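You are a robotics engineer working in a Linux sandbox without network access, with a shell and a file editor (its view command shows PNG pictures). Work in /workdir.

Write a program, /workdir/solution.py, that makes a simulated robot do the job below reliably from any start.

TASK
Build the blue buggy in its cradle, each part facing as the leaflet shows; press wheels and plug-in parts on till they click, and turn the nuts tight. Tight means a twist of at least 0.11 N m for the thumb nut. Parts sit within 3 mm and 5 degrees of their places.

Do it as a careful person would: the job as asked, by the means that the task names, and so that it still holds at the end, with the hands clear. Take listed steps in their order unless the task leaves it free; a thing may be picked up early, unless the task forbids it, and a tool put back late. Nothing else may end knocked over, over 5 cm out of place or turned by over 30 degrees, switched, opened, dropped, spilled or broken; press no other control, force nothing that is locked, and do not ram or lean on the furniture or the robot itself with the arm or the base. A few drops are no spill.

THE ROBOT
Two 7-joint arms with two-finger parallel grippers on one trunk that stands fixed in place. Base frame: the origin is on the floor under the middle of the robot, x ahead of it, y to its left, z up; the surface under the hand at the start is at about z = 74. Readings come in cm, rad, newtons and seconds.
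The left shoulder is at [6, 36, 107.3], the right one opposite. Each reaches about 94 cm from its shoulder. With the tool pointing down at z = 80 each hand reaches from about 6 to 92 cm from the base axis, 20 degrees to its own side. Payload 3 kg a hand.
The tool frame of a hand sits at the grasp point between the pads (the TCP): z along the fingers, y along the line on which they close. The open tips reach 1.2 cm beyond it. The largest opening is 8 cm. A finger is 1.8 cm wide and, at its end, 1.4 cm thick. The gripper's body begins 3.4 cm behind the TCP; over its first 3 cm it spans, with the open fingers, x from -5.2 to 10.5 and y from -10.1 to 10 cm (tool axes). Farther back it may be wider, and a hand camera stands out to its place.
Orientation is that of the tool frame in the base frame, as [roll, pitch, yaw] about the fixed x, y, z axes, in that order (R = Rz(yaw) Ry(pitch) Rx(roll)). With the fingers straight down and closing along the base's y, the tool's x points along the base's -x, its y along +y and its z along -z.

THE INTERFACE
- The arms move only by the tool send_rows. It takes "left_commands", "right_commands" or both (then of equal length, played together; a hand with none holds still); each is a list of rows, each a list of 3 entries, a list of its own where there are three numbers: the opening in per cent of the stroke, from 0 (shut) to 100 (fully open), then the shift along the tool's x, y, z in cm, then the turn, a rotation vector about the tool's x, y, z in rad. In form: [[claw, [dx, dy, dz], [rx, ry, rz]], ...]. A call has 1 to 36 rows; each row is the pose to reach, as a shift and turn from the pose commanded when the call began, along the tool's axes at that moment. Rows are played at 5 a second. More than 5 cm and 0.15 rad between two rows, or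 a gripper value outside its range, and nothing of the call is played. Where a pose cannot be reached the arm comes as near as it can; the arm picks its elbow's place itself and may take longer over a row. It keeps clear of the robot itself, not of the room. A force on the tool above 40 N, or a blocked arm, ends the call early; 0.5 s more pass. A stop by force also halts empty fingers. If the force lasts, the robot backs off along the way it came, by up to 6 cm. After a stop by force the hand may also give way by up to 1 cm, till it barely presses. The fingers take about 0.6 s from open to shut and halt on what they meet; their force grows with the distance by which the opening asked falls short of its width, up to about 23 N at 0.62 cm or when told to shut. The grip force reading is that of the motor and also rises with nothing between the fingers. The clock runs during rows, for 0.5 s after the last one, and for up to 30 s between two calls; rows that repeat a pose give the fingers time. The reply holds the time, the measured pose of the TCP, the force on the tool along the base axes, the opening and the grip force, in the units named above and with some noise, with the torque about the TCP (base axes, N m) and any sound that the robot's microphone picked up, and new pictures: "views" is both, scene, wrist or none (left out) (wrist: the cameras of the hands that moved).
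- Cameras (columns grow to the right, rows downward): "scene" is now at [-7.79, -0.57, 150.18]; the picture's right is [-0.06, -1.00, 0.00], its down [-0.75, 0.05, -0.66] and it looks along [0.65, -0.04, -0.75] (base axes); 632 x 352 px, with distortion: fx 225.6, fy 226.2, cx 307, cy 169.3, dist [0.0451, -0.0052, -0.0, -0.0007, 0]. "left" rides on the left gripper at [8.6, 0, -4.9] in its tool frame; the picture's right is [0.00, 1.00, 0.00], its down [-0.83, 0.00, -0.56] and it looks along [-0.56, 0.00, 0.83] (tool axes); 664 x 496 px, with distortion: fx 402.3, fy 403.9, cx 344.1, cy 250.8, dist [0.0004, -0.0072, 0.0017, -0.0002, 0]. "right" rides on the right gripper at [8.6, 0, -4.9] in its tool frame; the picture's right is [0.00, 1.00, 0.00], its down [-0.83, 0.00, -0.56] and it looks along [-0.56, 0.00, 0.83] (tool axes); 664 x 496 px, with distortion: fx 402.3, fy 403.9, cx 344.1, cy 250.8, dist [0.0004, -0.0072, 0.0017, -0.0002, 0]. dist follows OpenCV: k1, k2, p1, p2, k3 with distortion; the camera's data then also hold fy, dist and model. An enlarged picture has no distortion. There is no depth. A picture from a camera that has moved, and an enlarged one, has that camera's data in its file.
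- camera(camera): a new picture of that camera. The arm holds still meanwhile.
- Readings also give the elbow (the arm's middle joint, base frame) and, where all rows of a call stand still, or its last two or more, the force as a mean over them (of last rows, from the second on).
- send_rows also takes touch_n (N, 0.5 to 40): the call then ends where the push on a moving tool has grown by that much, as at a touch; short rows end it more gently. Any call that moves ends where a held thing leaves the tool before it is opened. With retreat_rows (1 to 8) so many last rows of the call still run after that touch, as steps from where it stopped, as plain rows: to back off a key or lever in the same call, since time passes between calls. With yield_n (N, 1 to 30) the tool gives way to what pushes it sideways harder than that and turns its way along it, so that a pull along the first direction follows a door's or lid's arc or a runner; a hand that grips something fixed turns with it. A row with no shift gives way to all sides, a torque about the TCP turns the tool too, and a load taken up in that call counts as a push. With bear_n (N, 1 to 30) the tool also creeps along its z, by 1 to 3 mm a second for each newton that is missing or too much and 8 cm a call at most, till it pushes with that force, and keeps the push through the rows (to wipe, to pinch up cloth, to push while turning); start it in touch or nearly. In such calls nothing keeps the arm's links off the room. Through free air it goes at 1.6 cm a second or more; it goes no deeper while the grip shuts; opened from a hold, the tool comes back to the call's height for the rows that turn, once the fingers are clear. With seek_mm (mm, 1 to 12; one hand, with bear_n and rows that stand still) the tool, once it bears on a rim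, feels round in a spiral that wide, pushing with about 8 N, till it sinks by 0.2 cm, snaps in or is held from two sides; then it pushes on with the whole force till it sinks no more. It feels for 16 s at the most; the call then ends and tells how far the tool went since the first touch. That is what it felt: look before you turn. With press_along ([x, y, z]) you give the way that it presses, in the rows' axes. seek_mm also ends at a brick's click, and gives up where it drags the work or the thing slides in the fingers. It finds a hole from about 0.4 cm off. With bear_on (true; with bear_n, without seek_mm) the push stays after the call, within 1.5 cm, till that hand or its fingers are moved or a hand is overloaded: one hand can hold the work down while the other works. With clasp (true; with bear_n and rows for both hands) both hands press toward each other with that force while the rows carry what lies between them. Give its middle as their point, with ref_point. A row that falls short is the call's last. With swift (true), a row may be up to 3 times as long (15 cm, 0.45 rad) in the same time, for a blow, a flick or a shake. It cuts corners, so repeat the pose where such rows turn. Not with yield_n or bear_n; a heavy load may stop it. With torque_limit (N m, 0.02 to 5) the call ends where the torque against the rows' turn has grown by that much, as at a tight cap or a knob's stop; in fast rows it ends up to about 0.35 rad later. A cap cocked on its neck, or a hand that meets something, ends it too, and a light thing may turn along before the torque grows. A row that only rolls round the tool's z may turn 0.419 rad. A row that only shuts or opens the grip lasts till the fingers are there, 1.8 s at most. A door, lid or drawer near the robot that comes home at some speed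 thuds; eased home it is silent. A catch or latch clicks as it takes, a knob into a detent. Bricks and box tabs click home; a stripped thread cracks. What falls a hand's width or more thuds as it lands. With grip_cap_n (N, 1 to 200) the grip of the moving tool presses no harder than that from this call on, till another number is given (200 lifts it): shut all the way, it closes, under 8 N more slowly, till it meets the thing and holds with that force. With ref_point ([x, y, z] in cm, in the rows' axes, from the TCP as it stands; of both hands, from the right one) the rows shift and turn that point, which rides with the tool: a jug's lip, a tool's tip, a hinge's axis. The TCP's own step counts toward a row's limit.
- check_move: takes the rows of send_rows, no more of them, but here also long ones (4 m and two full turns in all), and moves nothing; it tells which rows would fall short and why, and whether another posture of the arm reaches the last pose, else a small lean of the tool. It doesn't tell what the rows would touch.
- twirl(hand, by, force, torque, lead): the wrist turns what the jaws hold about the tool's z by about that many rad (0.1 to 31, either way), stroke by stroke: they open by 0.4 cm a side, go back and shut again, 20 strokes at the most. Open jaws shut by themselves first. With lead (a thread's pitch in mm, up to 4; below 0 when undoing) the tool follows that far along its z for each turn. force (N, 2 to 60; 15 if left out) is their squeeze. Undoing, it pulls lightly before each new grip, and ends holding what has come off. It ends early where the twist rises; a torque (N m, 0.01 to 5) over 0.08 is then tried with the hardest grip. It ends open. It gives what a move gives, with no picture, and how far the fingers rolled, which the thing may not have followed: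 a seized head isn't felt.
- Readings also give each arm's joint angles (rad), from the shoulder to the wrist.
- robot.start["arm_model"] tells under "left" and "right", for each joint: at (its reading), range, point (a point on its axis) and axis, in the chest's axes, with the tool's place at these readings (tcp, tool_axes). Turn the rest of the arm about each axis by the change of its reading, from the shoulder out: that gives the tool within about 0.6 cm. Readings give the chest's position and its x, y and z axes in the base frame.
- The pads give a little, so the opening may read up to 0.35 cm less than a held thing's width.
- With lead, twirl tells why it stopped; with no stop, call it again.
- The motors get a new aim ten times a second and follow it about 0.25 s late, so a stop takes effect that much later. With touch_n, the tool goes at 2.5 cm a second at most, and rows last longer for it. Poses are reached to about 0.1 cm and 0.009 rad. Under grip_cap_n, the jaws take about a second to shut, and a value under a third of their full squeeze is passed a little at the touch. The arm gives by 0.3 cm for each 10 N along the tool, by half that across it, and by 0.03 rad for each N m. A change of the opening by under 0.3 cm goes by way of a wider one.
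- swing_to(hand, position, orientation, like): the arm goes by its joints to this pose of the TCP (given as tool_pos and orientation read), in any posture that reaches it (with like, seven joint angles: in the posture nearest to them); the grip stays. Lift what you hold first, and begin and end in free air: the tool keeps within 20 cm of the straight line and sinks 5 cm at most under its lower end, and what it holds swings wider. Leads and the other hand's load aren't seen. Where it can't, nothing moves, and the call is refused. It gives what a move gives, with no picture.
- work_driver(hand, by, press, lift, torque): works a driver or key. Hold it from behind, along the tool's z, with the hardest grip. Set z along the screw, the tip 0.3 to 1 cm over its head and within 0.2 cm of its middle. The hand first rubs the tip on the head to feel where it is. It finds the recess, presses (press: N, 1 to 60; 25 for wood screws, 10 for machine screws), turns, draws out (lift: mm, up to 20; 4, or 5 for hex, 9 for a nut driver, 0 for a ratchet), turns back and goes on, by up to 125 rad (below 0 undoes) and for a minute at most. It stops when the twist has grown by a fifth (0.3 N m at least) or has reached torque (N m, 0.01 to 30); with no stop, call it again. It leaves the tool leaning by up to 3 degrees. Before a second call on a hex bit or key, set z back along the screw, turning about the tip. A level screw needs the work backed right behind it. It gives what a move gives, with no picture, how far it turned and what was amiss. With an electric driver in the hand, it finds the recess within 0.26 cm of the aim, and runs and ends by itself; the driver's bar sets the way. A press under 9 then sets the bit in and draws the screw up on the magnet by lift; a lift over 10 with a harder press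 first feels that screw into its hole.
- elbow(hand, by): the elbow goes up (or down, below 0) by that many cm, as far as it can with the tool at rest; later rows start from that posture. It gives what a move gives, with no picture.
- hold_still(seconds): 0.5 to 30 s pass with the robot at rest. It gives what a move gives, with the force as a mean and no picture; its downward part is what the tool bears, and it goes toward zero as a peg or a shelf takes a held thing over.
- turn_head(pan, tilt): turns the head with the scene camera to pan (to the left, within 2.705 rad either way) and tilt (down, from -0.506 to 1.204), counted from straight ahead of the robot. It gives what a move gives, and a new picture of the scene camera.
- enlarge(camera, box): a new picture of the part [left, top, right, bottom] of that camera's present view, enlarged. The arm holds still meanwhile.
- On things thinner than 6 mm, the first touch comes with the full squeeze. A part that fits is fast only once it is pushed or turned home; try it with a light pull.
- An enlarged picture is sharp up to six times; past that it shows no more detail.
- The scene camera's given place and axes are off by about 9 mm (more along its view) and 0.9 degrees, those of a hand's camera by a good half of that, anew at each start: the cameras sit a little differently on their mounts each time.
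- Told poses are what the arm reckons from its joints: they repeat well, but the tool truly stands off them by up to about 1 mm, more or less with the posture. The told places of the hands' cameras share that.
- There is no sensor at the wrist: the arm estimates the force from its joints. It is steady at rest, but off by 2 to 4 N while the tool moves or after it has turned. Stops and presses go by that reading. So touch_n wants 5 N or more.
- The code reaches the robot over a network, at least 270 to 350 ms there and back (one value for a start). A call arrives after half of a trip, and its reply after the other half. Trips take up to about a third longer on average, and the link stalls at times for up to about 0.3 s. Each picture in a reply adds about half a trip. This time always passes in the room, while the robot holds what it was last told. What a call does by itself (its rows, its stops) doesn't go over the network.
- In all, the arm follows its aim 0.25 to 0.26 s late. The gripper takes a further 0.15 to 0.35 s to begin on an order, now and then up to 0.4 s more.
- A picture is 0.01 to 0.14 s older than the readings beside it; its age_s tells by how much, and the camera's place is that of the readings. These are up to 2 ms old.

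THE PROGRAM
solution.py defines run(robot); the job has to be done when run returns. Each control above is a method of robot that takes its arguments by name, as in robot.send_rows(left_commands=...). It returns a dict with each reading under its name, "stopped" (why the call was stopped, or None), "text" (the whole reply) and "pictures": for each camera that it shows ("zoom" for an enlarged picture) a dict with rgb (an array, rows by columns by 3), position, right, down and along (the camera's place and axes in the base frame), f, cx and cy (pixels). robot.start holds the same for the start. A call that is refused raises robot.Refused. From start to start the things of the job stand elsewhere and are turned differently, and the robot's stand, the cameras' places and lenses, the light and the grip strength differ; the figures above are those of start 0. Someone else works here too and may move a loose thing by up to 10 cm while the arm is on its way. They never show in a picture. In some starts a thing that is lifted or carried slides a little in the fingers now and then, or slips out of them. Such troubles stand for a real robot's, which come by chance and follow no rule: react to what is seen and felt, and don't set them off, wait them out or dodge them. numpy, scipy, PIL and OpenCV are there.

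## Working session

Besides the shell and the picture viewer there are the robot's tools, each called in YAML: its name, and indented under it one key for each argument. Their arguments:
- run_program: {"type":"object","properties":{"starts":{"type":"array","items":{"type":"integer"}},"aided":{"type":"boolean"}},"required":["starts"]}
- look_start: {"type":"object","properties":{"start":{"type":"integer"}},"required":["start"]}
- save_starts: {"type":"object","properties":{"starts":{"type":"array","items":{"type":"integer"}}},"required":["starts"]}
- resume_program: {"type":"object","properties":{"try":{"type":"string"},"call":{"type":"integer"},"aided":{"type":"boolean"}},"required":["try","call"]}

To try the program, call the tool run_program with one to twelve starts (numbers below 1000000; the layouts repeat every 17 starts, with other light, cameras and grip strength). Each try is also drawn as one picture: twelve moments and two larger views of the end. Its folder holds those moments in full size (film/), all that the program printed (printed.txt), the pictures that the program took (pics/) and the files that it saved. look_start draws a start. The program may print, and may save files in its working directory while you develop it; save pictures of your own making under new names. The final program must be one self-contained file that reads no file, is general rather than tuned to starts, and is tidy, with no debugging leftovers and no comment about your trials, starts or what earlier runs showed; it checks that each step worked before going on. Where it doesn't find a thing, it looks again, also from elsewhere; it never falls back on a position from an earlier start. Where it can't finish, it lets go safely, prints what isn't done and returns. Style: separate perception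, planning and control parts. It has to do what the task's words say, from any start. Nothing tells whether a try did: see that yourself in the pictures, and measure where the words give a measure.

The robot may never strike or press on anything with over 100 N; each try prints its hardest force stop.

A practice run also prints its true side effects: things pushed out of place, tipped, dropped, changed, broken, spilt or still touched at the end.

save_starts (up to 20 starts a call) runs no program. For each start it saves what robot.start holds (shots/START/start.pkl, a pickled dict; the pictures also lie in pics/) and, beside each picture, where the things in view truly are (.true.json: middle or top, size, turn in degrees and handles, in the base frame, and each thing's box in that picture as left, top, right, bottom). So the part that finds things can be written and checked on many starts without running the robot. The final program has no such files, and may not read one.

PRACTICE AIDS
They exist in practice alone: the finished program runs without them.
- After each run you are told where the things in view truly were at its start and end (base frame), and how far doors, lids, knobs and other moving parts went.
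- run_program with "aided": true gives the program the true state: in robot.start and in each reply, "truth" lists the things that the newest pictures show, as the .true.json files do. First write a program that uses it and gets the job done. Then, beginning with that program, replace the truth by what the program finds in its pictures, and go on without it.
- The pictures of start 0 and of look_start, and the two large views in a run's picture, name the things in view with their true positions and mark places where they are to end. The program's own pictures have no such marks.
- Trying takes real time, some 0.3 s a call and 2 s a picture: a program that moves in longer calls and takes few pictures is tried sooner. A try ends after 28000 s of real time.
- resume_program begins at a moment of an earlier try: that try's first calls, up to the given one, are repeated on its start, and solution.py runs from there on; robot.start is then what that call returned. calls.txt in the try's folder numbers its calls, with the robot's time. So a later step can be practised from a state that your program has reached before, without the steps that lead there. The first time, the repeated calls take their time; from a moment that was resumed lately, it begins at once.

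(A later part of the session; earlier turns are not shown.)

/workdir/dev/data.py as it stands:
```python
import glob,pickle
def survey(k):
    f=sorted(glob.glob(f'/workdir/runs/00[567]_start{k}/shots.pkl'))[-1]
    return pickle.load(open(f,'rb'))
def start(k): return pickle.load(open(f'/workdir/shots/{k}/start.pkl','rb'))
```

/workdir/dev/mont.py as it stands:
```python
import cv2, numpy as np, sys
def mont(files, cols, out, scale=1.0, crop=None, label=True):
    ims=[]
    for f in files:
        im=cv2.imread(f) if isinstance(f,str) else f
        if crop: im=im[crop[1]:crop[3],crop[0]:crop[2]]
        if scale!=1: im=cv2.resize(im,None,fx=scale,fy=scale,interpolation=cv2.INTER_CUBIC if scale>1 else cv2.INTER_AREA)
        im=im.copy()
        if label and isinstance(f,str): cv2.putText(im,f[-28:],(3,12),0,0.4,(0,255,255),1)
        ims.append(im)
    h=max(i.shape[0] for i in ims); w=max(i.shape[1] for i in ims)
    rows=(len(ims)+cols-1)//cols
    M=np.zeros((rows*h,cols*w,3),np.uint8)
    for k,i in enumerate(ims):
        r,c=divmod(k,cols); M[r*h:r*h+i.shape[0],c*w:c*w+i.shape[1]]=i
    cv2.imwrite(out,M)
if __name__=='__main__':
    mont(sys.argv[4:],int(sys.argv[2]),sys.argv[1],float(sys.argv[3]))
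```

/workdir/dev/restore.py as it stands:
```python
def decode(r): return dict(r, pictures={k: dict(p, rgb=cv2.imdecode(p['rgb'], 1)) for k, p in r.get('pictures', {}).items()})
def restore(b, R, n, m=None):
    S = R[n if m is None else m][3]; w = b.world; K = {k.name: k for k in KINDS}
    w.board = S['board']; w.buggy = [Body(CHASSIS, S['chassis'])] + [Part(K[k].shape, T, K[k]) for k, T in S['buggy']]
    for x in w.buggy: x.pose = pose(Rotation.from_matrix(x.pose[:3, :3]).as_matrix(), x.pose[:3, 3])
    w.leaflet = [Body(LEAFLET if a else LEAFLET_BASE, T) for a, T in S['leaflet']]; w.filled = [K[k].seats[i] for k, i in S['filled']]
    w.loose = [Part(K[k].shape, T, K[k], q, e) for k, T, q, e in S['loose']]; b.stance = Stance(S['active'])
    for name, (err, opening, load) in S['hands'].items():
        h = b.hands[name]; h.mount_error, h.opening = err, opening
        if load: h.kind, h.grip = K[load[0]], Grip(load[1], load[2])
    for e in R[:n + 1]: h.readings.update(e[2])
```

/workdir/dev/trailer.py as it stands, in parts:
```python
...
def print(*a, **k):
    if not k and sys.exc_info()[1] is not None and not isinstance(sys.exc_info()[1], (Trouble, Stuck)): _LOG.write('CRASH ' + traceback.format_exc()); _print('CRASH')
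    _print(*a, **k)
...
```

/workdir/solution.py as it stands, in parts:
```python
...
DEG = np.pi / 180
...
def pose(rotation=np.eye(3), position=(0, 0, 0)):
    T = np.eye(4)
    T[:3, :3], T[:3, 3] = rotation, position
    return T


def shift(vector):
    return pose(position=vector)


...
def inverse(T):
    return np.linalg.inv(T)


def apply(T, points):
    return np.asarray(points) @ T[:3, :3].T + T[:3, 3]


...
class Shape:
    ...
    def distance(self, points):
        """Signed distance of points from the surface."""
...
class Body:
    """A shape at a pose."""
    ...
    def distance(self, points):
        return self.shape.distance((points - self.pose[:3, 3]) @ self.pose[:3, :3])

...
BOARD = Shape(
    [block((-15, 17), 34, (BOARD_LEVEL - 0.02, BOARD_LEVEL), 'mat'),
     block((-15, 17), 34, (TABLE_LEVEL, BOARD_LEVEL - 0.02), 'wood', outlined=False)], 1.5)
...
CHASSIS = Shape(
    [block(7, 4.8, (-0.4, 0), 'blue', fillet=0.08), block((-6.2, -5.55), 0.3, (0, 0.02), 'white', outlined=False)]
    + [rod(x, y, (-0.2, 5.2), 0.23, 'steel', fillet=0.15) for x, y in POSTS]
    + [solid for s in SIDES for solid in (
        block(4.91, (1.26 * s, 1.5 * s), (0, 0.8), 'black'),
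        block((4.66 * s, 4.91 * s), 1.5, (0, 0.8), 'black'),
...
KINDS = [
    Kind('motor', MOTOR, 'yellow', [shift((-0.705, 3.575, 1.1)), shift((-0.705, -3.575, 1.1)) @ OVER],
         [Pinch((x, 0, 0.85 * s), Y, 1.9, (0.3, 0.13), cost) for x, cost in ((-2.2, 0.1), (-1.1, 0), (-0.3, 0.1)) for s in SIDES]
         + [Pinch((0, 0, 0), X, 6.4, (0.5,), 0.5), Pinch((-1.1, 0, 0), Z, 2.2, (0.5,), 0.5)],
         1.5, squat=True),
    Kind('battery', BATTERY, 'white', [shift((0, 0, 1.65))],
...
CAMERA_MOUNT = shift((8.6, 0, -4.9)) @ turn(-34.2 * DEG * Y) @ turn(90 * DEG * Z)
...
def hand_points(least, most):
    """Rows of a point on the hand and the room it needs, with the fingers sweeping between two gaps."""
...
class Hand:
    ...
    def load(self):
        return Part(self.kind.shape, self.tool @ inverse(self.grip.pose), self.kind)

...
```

View /workdir/dev/v.png

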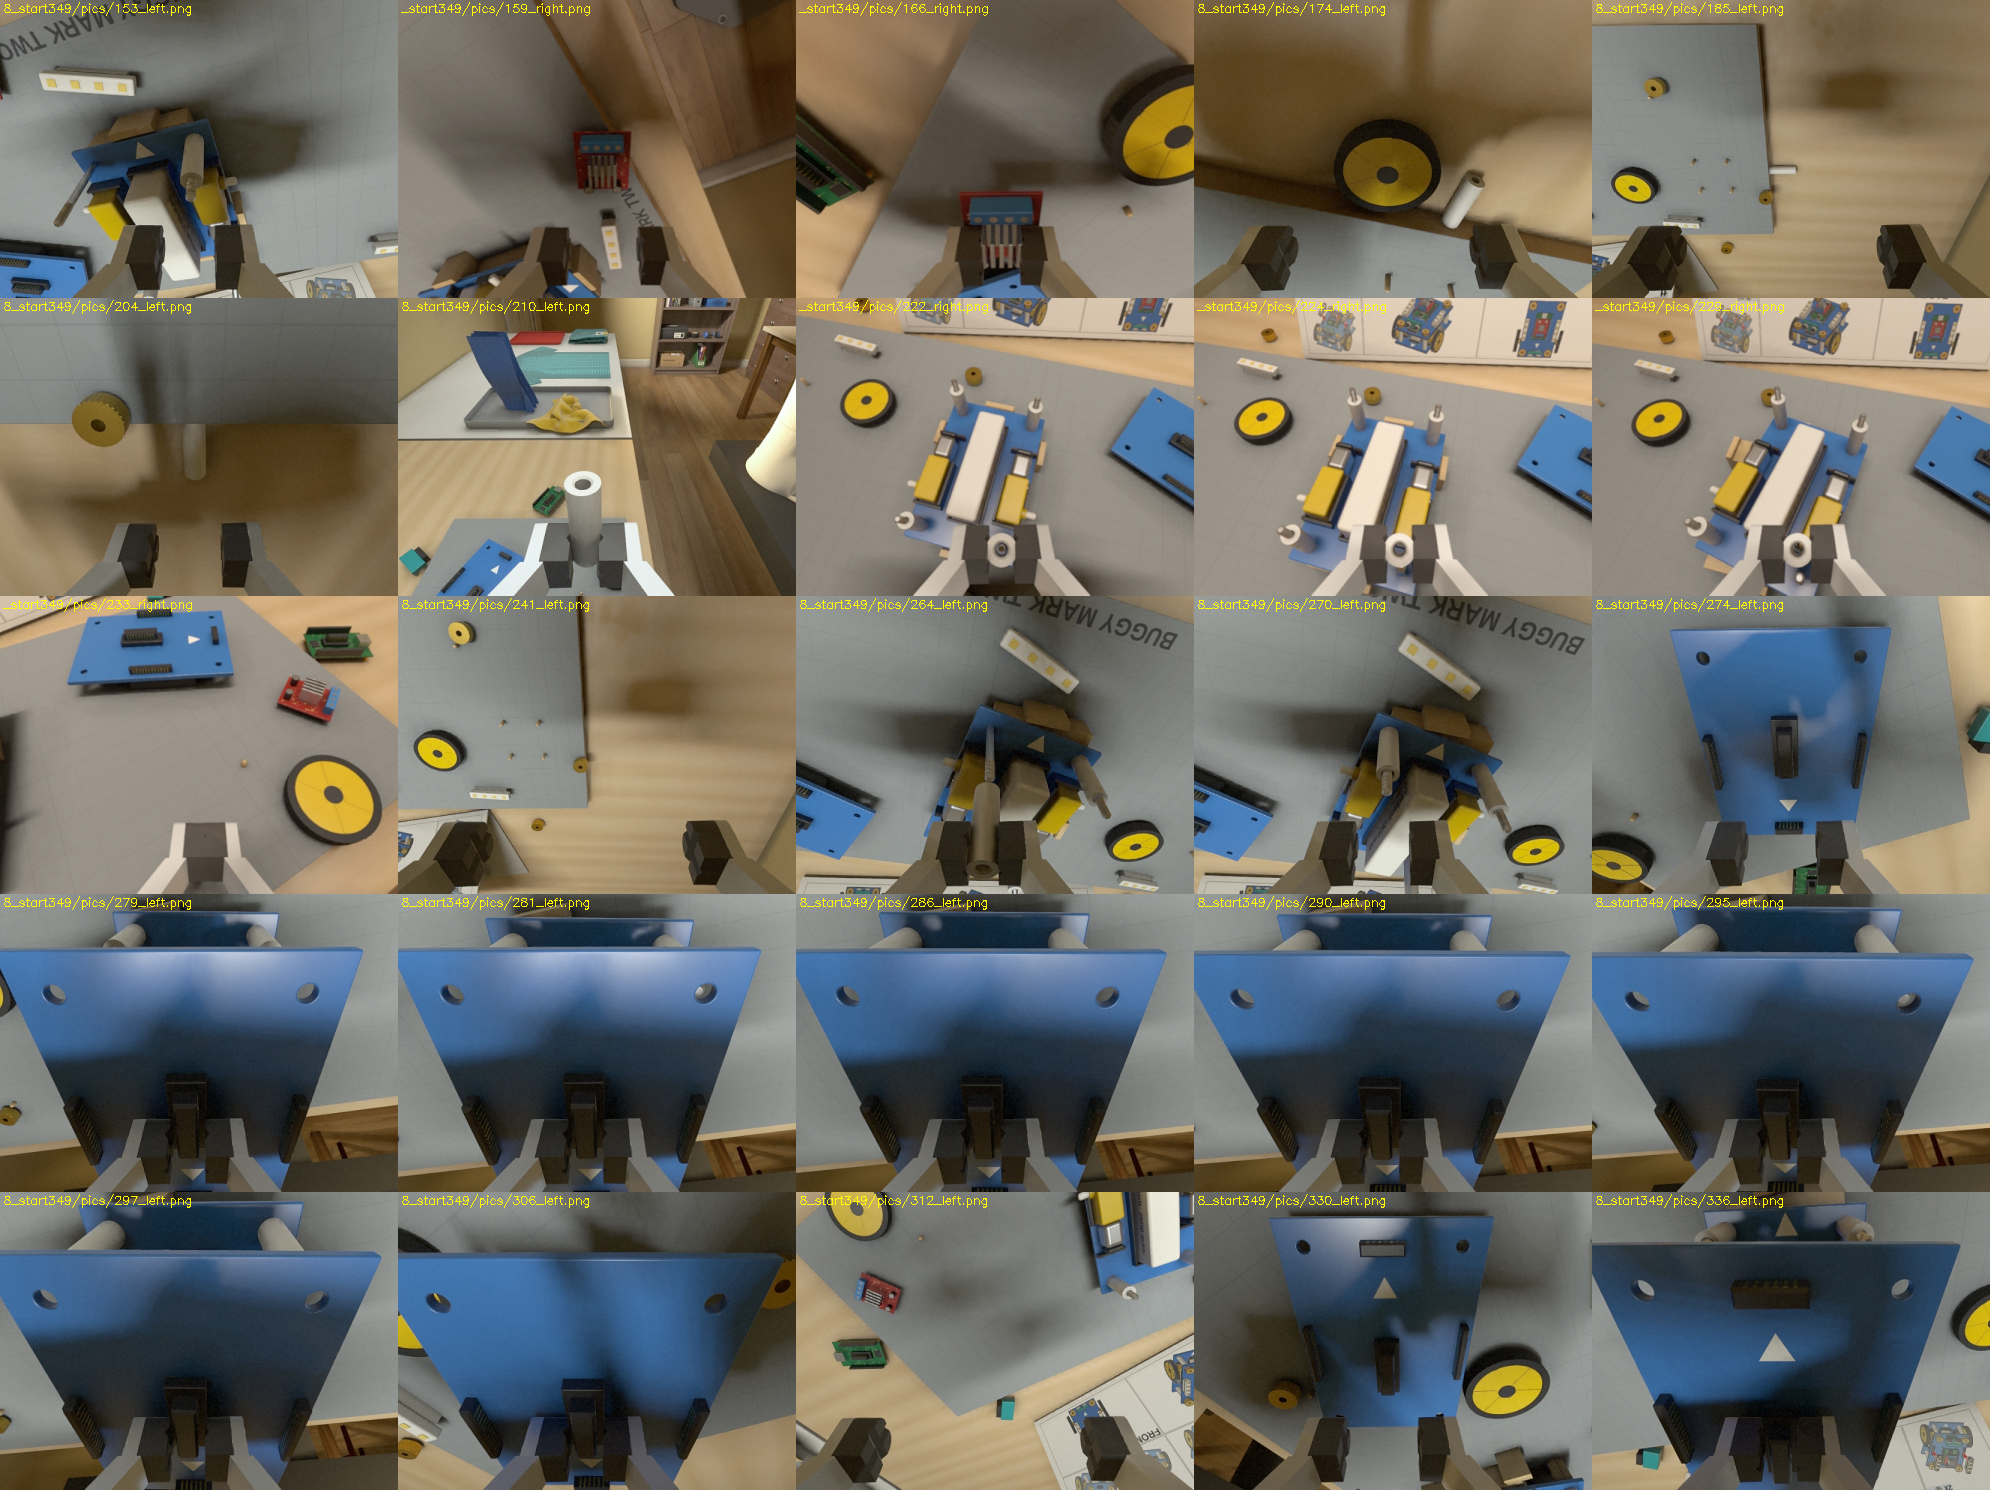

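View /workdir/dev/v2.png

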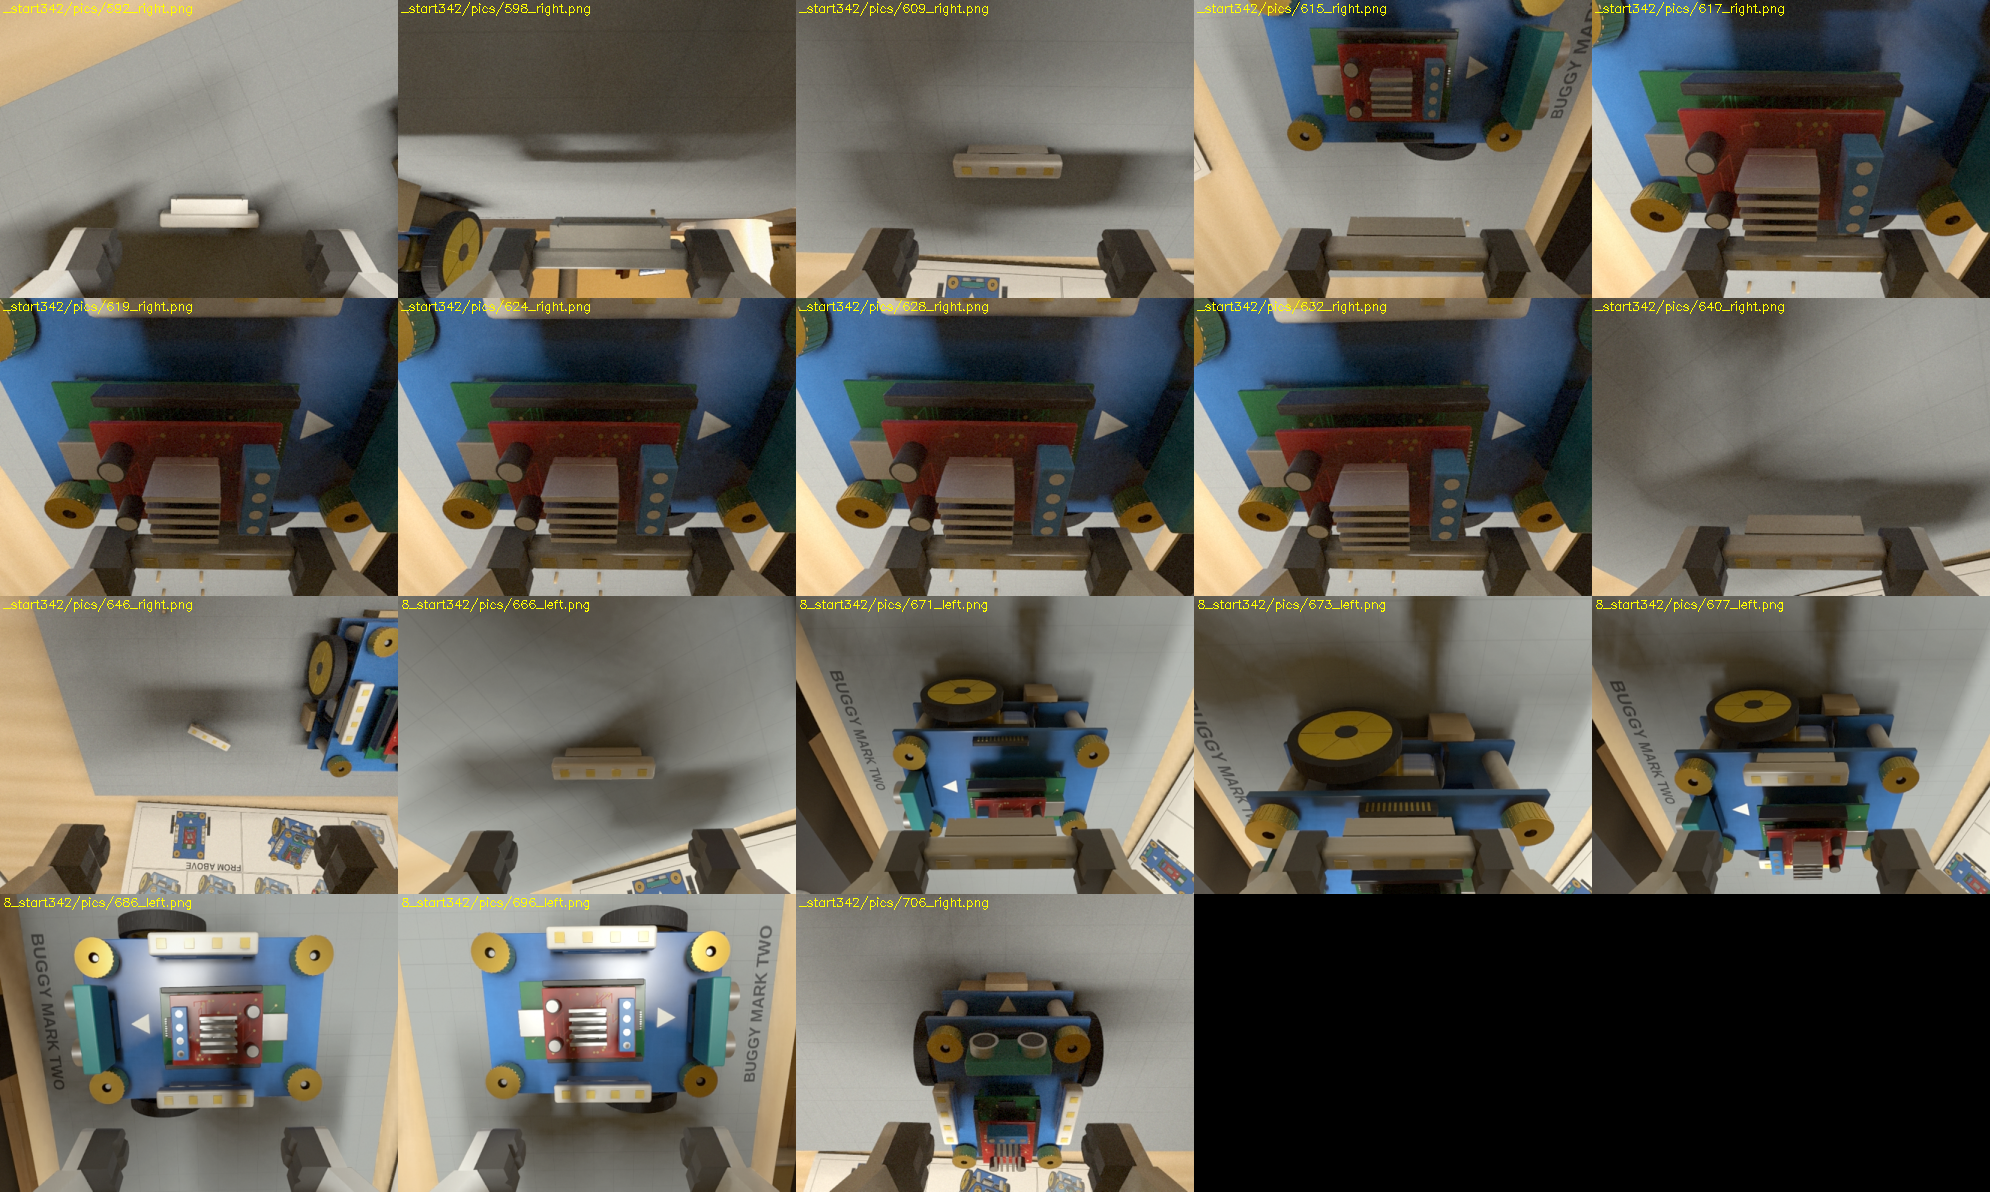

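```bash
cd /workdir && cmp solution.py dev/final_047.py && cat > dev/t61.py <<'E'
exec(open('/workdir/dev/lib.py').read())
import json
def tool(k,n):
    j=json.load(open(glob.glob(f'/workdir/runs/048_start{k}/pics/{n:03d}_*.json')[0]))
    C=pose(Rotation.from_matrix(np.c_[j['right'],j['down'],j['along']]).as_matrix(),j['position']); return C@inverse(CAMERA_MOUNT)
for k,ns,c in (349,(222,224,229),(58,11.03,78.4)),(342,(615,617,619,624,628,632,671,673,686,696,706),(42.9,6.0,78.4)):
    for n in ns:
        T=tool(k,n); print(k,n,(T[:3,3]-c).round(2),'z',T[:3,2],'y',T[:3,1],'lean %.0f'%(np.arccos(-T[2,2])/DEG))
ch=shift((42.9,6,78.4))
for n in 619,624,628,632:
  T=tool(342,n)
  for down in 0,0.6,1.2,1.65:
    print(n,down,{kd.name:round(min(Body(kd.shape,ch@s).distance(apply(shift(-down*Z)@T,hand_points(5.6,5.6)[:,:3])).min() for s in kd.seats),2) for kd in KINDS[3:-1]})
ch=shift((58,11.03,78.4)); T=tool(349,224)
for down in 0,2,4,5,5.8,6:
    P=apply(shift(-down*Z)@T,hand_points(1.2,1.2)[:,:3])
    print(down,'lowest',P[:,2].min().round(2),{n:round(Body(s,ch).distance(P).min(),2) for n,s in (('board',BOARD),('chassis',CHASSIS))})
E
python dev/t61.py; sed -n '186,200p' runs/048_start349/calls.txt | tr '\n' ';'
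rm -f dev/v.png; python - <<'E'
import sys,glob; sys.path.insert(0,'/workdir/dev')
from mont import mont
import cv2,numpy as np
f=lambda k,n:glob.glob(f'/workdir/runs/048_start{k}/pics/{n:03d}_*.png')[0]
mont([f(349,222),f(349,224),f(349,229),f(342,619),f(342,628),f(342,632),f(342,686),f(342,696),f(342,706)],3,'/workdir/dev/v.png'); im=cv2.imread('/workdir/dev/v.png'); cv2.imwrite('/workdir/dev/v.png',(255*(im/255.)**0.7).astype(np.uint8))
E
```

```text
349 222 [-6.12 -3.53 11.13] z [ 0.81  0.2  -0.56] y [ 0.24 -0.97 -0.  ] lean 56
349 224 [-5.98 -3.39  8.79] z [ 0.89  0.22 -0.41] y [ 0.24 -0.97 -0.  ] lean 66
349 229 [-5.95 -3.44  8.85] z [ 0.89  0.22 -0.4 ] y [ 0.24 -0.97  0.  ] lean 66
342 615 [ 0.14  4.36 13.01] z [-0.    0.01 -1.  ] y [-1.    0.02  0.  ] lean 0
342 617 [0.14 4.14 7.32] z [ 0.01  0.   -1.  ] y [-1.    0.02 -0.01] lean 0
342 619 [0.01 3.7  7.64] z [ 0.01  0.04 -1.  ] y [-1.    0.03 -0.01] lean 2
342 624 [0.02 3.67 7.64] z [ 0.01  0.03 -1.  ] y [-1.    0.02 -0.01] lean 2
342 628 [-0.06  3.72  7.61] z [ 0.01  0.04 -1.  ] y [-1.    0.02 -0.01] lean 2
342 632 [-0.12  3.59  7.58] z [ 0.01  0.04 -1.  ] y [-1.    0.02 -0.01] lean 2
342 671 [ 0.02  4.29 12.9 ] z [ 0.  0. -1.] y [ 1. -0.  0.] lean 0
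342 673 [0.09 4.47 7.34] z [-0.   -0.02 -1.  ] y [ 1.   -0.01 -0.  ] lean 1
342 686 [-0.05 -4.26 11.12] z [ 0.01  0.38 -0.93] y [ 1.   -0.01  0.  ] lean 22
342 696 [-0.01  4.68 11.17] z [-0.   -0.38 -0.93] y [-1.  0. -0.] lean 22
342 706 [-5.73 -0.01 12.1 ] z [ 0.    0.01 -1.  ] y [0.01 1.   0.01] lean 0
619 0 {'deck': np.float64(1.89), 'nut': np.float64(1.17), 'wheel': np.float64(2.51), 'computer': np.float64(0.67), 'driver': np.float64(1.06), 'sensor': np.float64(1.07)}
619 0.6 {'deck': np.float64(1.4), 'nut': np.float64(0.73), 'wheel': np.float64(1.94), 'computer': np.float64(0.66), 'driver': np.float64(1.02), 'sensor': np.float64(0.92)}
619 1.2 {'deck': np.float64(0.96), 'nut': np.float64(0.53), 'wheel': np.float64(1.38), 'computer': np.float64(0.62), 'driver': np.float64(1.01), 'sensor': np.float64(0.79)}
619 1.65 {'deck': np.float64(0.51), 'nut': np.float64(0.4), 'wheel': np.float64(0.99), 'computer': np.float64(0.61), 'driver': np.float64(0.99), 'sensor': np.float64(0.72)}
624 0 {'deck': np.float64(1.88), 'nut': np.float64(1.17), 'wheel': np.float64(2.52), 'computer': np.float64(0.64), 'driver': np.float64(1.03), 'sensor': np.float64(1.06)}
624 0.6 {'deck': np.float64(1.4), 'nut': np.float64(0.74), 'wheel': np.float64(1.94), 'computer': np.float64(0.63), 'driver': np.float64(1.0), 'sensor': np.float64(0.91)}
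624 1.2 {'deck': np.float64(0.97), 'nut': np.float64(0.54), 'wheel': np.float64(1.39), 'computer': np.float64(0.59), 'driver': np.float64(0.99), 'sensor': np.float64(0.78)}
624 1.65 {'deck': np.float64(0.52), 'nut': np.float64(0.41), 'wheel': np.float64(1.0), 'computer': np.float64(0.58), 'driver': np.float64(0.98), 'sensor': np.float64(0.71)}
628 0 {'deck': np.float64(1.9), 'nut': np.float64(1.12), 'wheel': np.float64(2.5), 'computer': np.float64(0.73), 'driver': np.float64(1.11), 'sensor': np.float64(1.02)}
628 0.6 {'deck': np.float64(1.41), 'nut': np.float64(0.67), 'wheel': np.float64(1.92), 'computer': np.float64(0.71), 'driver': np.float64(1.08), 'sensor': np.float64(0.87)}
628 1.2 {'deck': np.float64(0.95), 'nut': np.float64(0.46), 'wheel': np.float64(1.36), 'computer': np.float64(0.68), 'driver': np.float64(1.06), 'sensor': np.float64(0.75)}
628 1.65 {'deck': np.float64(0.5), 'nut': np.float64(0.33), 'wheel': np.float64(0.97), 'computer': np.float64(0.66), 'driver': np.float64(1.04), 'sensor': np.float64(0.68)}
632 0 {'deck': np.float64(1.86), 'nut': np.float64(1.06), 'wheel': np.float64(2.49), 'computer': np.float64(0.58), 'driver': np.float64(0.96), 'sensor': np.float64(0.89)}
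632 0.6 {'deck': np.float64(1.37), 'nut': np.float64(0.6), 'wheel': np.float64(1.92), 'computer': np.float64(0.55), 'driver': np.float64(0.93), 'sensor': np.float64(0.74)}
632 1.2 {'deck': np.float64(0.9), 'nut': np.float64(0.39), 'wheel': np.float64(1.38), 'computer': np.float64(0.53), 'driver': np.float64(0.91), 'sensor': np.float64(0.62)}
632 1.65 {'deck': np.float64(0.45), 'nut': np.float64(0.26), 'wheel': np.float64(1.02), 'computer': np.float64(0.51), 'driver': np.float64(0.89), 'sensor': np.float64(0.57)}
0 lowest 84.32 {'board': np.float64(8.52), 'chassis': np.float64(2.33)}
2 lowest 82.32 {'board': np.float64(6.52), 'chassis': np.float64(0.49)}
4 lowest 80.32 {'board': np.float64(4.52), 'chassis': np.float64(0.12)}
5 lowest 79.32 {'board': np.float64(3.52), 'chassis': np.float64(0.12)}
5.8 lowest 78.52 {'board': np.float64(2.72), 'chassis': np.float64(0.12)}
6 lowest 78.32 {'board': np.float64(2.52), 'chassis': np.float64(0.12)}
186 444.9 s swing_to;187 445.2 s camera;188 447.5 s send_rows;189 447.8 s camera;190 451.3 s send_rows;191 459.2 s send_rows;192 462.1 s send_rows;193 462.4 s camera;194 464.5 s send_rows;195 466.6 s swing_to;196 468.0 s send_rows;197 468.3 s camera;198 469.6 s send_rows;199 471.0 s send_rows;200 472.7 s send_rows;
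```

View /workdir/dev/v.png

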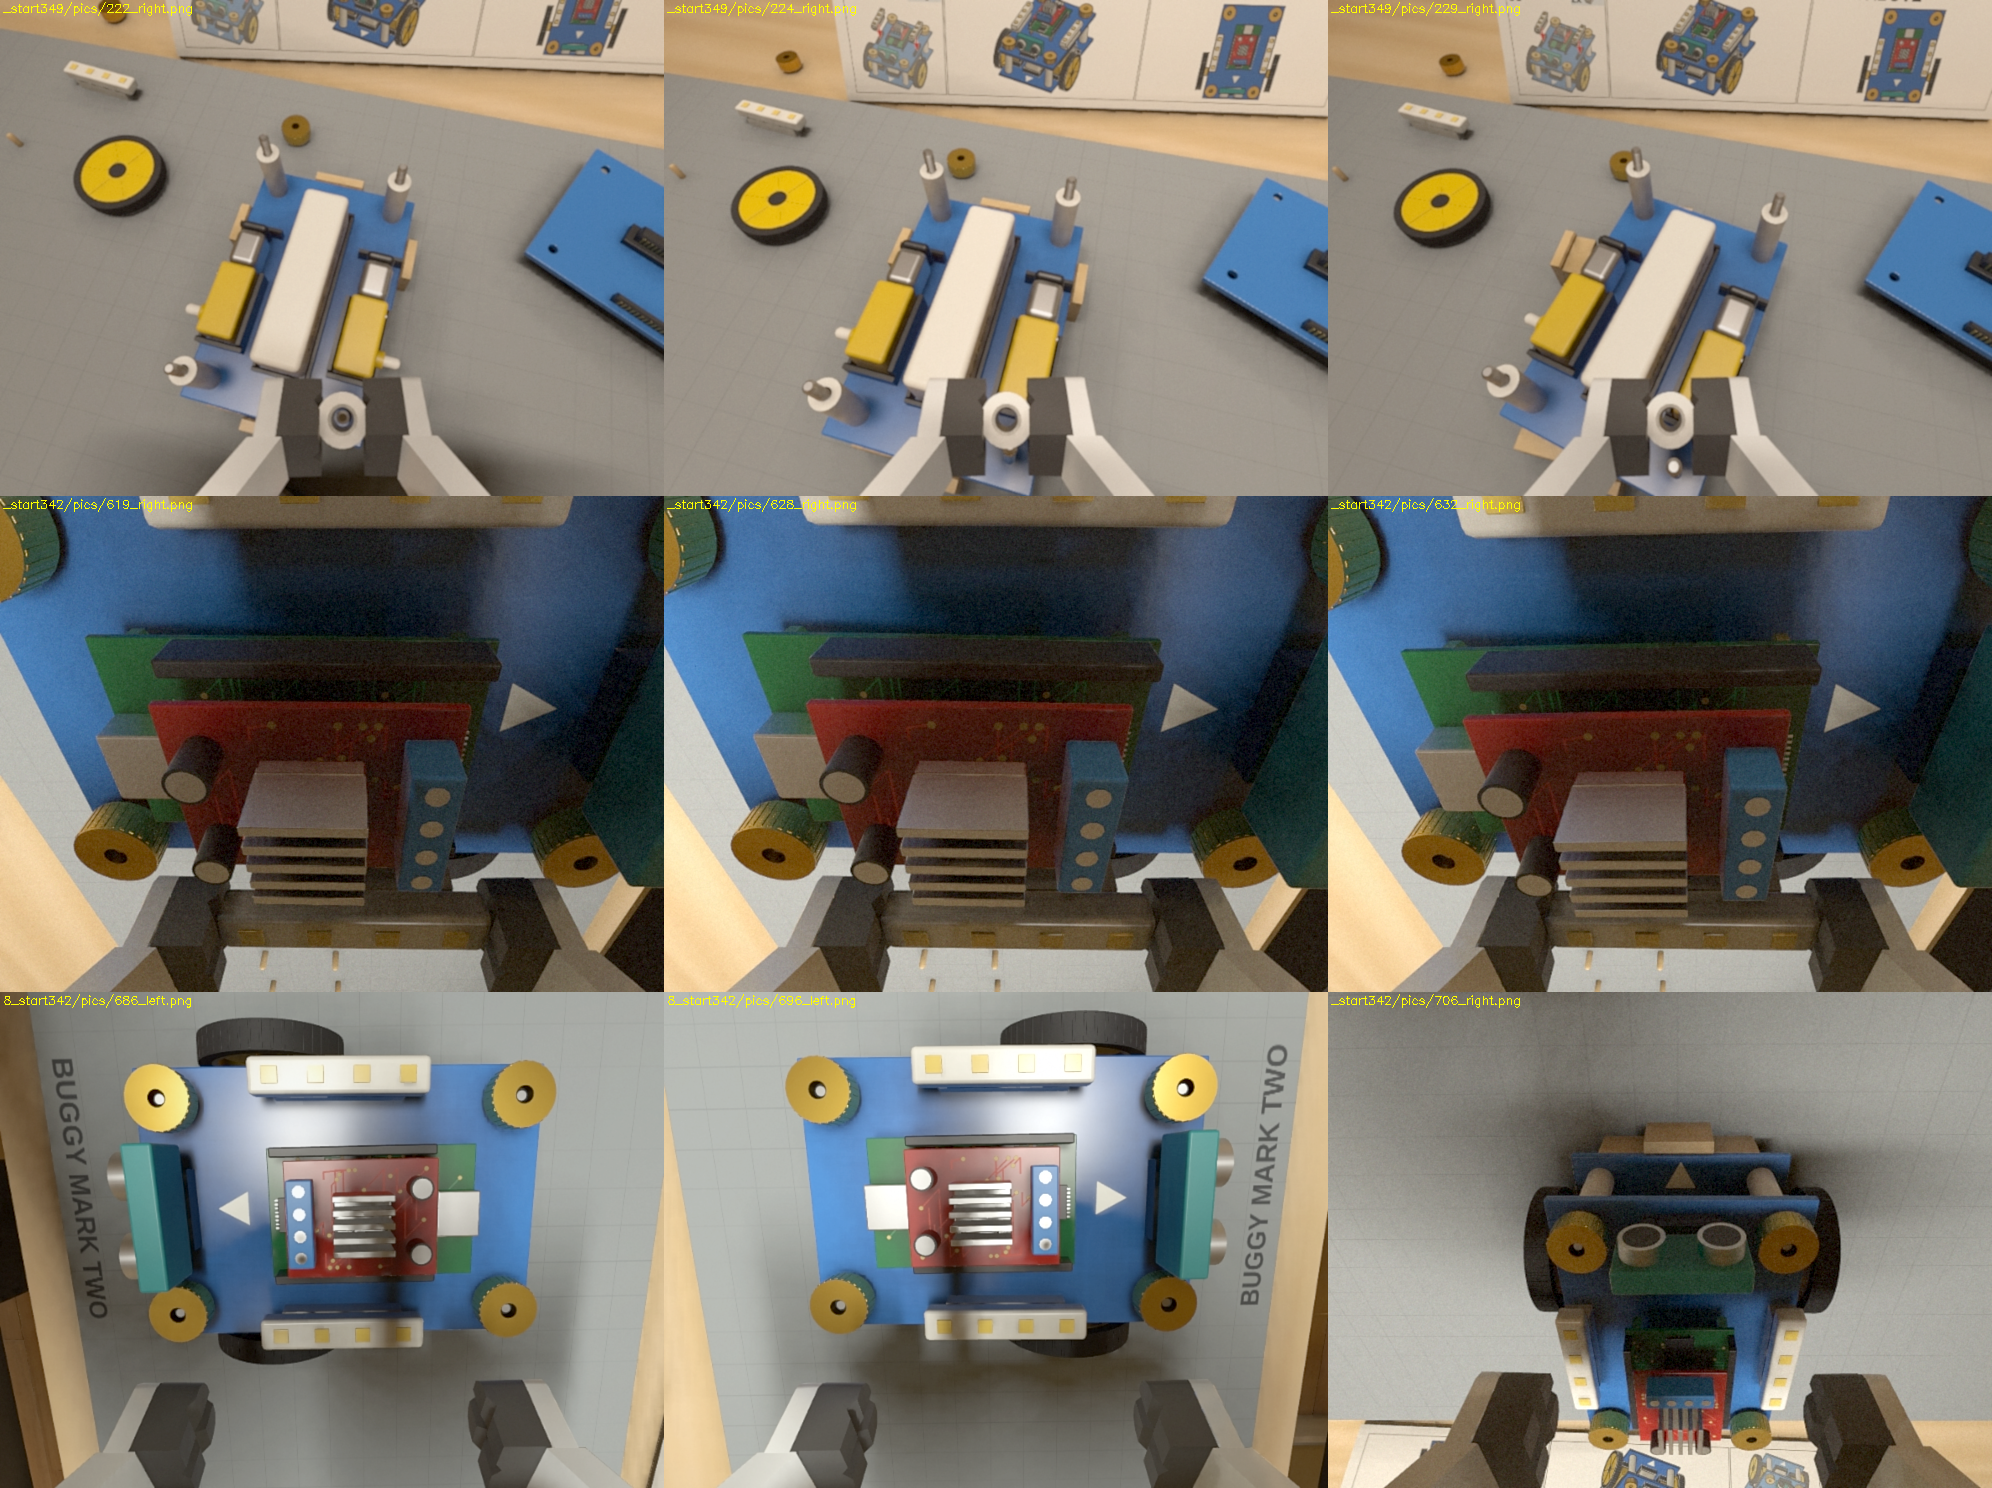

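```bash
cd /workdir && ls src && cat dev/ed.py dev/t22.py && grep -n "^def judge(" -A32 solution.py && grep -n "^class View" -A28 solution.py && cp -r src dev/src_047
```

```text
a_geometry.py
b_kit.py
c_perception.py
cc_world.py
d_kinematics.py
e_planning.py
f_control.py
def rep(f,a,b,n=1):
    p='/workdir/'+(f if '/' in f else {'a':'src/a_geometry.py','b':'src/b_kit.py','c':'src/c_perception.py','w':'src/cc_world.py','d':'src/d_kinematics.py','e':'src/e_planning.py','f':'src/f_control.py','t':'dev/trailer.py'}[f]); s=open(p).read()
    if isinstance(a,tuple):
        assert s.count(a[0])==1,(a[0],s.count(a[0])); i=s.index(a[0]); j=s.index(a[1],i+1) if a[1] else len(s); s=s[:i]+b+s[j:]
    else:
        assert s.count(a)==n,(a,s.count(a)); s=s.replace(a,b)
    open(p,'w').write(s)
exec(open('/workdir/dev/lib.py').read())
def desc(s):
    T=s.tool; return '%s lean %2.0f w%.1f+%.1f c%.1f+%.1f'%(s.hand[0],np.arccos(np.clip(-T[2,2],-1,1))/DEG,s.grip.width,s.opening-s.grip.width,s.cost,s.grip.cost)
for k in map(int,sys.argv[2:]):
    c,err,b,l,P=pickle.load(open(f'/workdir/dev/stock{k}.pkl','rb'))
    w=World(c); w.leaflet=[Body(LEAFLET,l),Body(LEAFLET_BASE,l@inverse(LEAFLET_LEAN))]; w.loose=[Part(K[n].shape,T,K[n]) for n,T in P]
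    pl=Planner(start_data(k),w); active=None; t0=time.time()
    for kind in KINDS:
        seats=list(kind.seats)
        for it in range(8):
            parts=[p for p in w.loose if p.kind is kind]
            if not parts or not seats: break
            t=time.time(); m=pl.next_move(parts,seats,active)
            if not m.part: print(k,kind.name,'NO PLAN',[(p.middle,rpy(p.pose)) for p in parts],'%.1fs'%(time.time()-t)); break
            if m.cost>float(sys.argv[1]) or m.seat is None or m.give: print(k,m.part.kind.name,(m.part.middle-c[:3,3]).round(),'|',desc(m.take),'|',desc(m.leave),'SPOT' if m.seat is None else m.seat[:2,3],'HANDOVER %.1f'%m.give.cost if m.give else '','%.1fs'%(time.time()-t))
            active=m.leave.hand
            if m.seat is None: m.part.pose=Relief(w.fixtures(),c[:3,3]).settle(m.part.shape,levelled(m.part.shape,m.leave.tool@inverse(m.leave.grip.pose))[None])[0]
            else: w.loose.remove(m.part); seats=[s for s in seats if s is not m.seat]; w.buggy.append(Body(kind.shape,c@m.seat))
        for s in seats: w.buggy.append(Body(kind.shape,c@s))
        w.loose=[p for p in w.loose if p.kind is not kind]
    print(k,'%.0fs'%(time.time()-t0),flush=True)
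854:def judge(part, views, others, **options):
855-    """Fits a part to the views and rates the match of its edges and its paints."""
856-    agreement = fit_edges([part], views, others, **options).agreement
857-    part.quality = agreement + 0.25 * np.tanh(2 * paint_score(part.shape, views, part.pose[None])[0])
858-    return part
859-
860-
861-def levelled(shape, T):
862-    """The pose turned about the shape's middle till the nearest of its axes is upright."""
863-    axis = T[:3, np.abs(T[2, :3]).argmax()]
864-    return stirred(T, shape.middle, np.r_[0, 0, 0, aligning(axis * np.sign(axis[2]), Z)][None])[0]
865-
866-
867-def right_way_up(part, views):
868-    """The part, turned over if its lettering says so. Where none shows, it is taken to stand upright."""
869-    if not part.kind.lettering:
870-        return part
871-    evidence = 0.01 * part.pose[2, 2]
872-    length, side, _ = part.shape.high
873-    x, z = np.meshgrid(np.linspace(-0.7, 0.7, 60) * length, np.array([3, 1, -1, -3]) * part.kind.lettering)
874-    for view, face in itertools.product(views, part.pose @ part.kind.twins):
875-        points = apply(face, np.dstack([x, np.full(x.shape, side), z]))
876-        pixels, facing = np.float32(view.project(points)), unit(view.eye - points.mean((0, 1))) @ face[:3, 1]
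877-        if facing > 0.15 and view.contains(pixels).all():
878-            light = np.log(cv2.remap(view.radiance, pixels, None, cv2.INTER_LINEAR).sum(2) + 0.01)
879-            evidence += facing * np.median([1 / 3, -1, 1, -1 / 3] @ light)
880-    return part if evidence > 0 else replace(part, pose=part.pose @ OVER)
881-
882-
883-def judge_lying(kind, T, views, relief, others):
884-    """Like judge, for a loose part: it lies flat if it can, and leans only where something holds it up."""
885-    shape, parts = kind.shape, []
886-    flat = Part(shape, relief.settle(shape, levelled(shape, T)[None])[0], kind)
533:class View:
534-    """One picture, freed of distortion, with its camera's pose and the hand in front of it."""
535-
536-    CELL = 4
537-
538-    def __init__(self, picture, mount_error=np.eye(4), hand=()):
539-        self.focal, self.centre, self.hand = picture['f'], np.float32([picture['cx'], picture['cy']]), list(hand)
540-        self.rgb = picture['rgb']
541-        self.size = np.array(self.rgb.shape[1::-1])
542-        if 'dist' in picture:
543-            bent, straight = (np.array([[self.focal, 0, self.centre[0]], [0, f, self.centre[1]], [0, 0, 1]])
544-                              for f in (picture['fy'], self.focal))
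545-            maps = cv2.initUndistortRectifyMap(bent, np.array(picture['dist']), None, straight, self.size, cv2.CV_32F)
546-            self.rgb = cv2.remap(self.rgb, *maps, cv2.INTER_CUBIC, borderMode=cv2.BORDER_REPLICATE)
547-        axes = Rotation.from_matrix(np.c_[picture['right'], picture['down'], picture['along']])
548-        self.told = pose(axes.as_matrix(), picture['position'])
549-        self.pose = self.told @ mount_error
550-        self.radiance = cv2.GaussianBlur((np.float32(self.rgb) / 100) ** 1.6, (0, 0), 0.8)
551-        self.tints = self.depth = self.backdrop = None
552-
553-    @property
554-    def eye(self):
555-        return self.pose[:3, 3]
556-
557-    def local(self, points):
558-        return (points - self.eye) @ self.pose[:3, :3]
559-
560-    def pixels(self, local):
561-        return self.centre + self.focal * local[..., :2] / np.maximum(local[..., 2:], 0.1)
```

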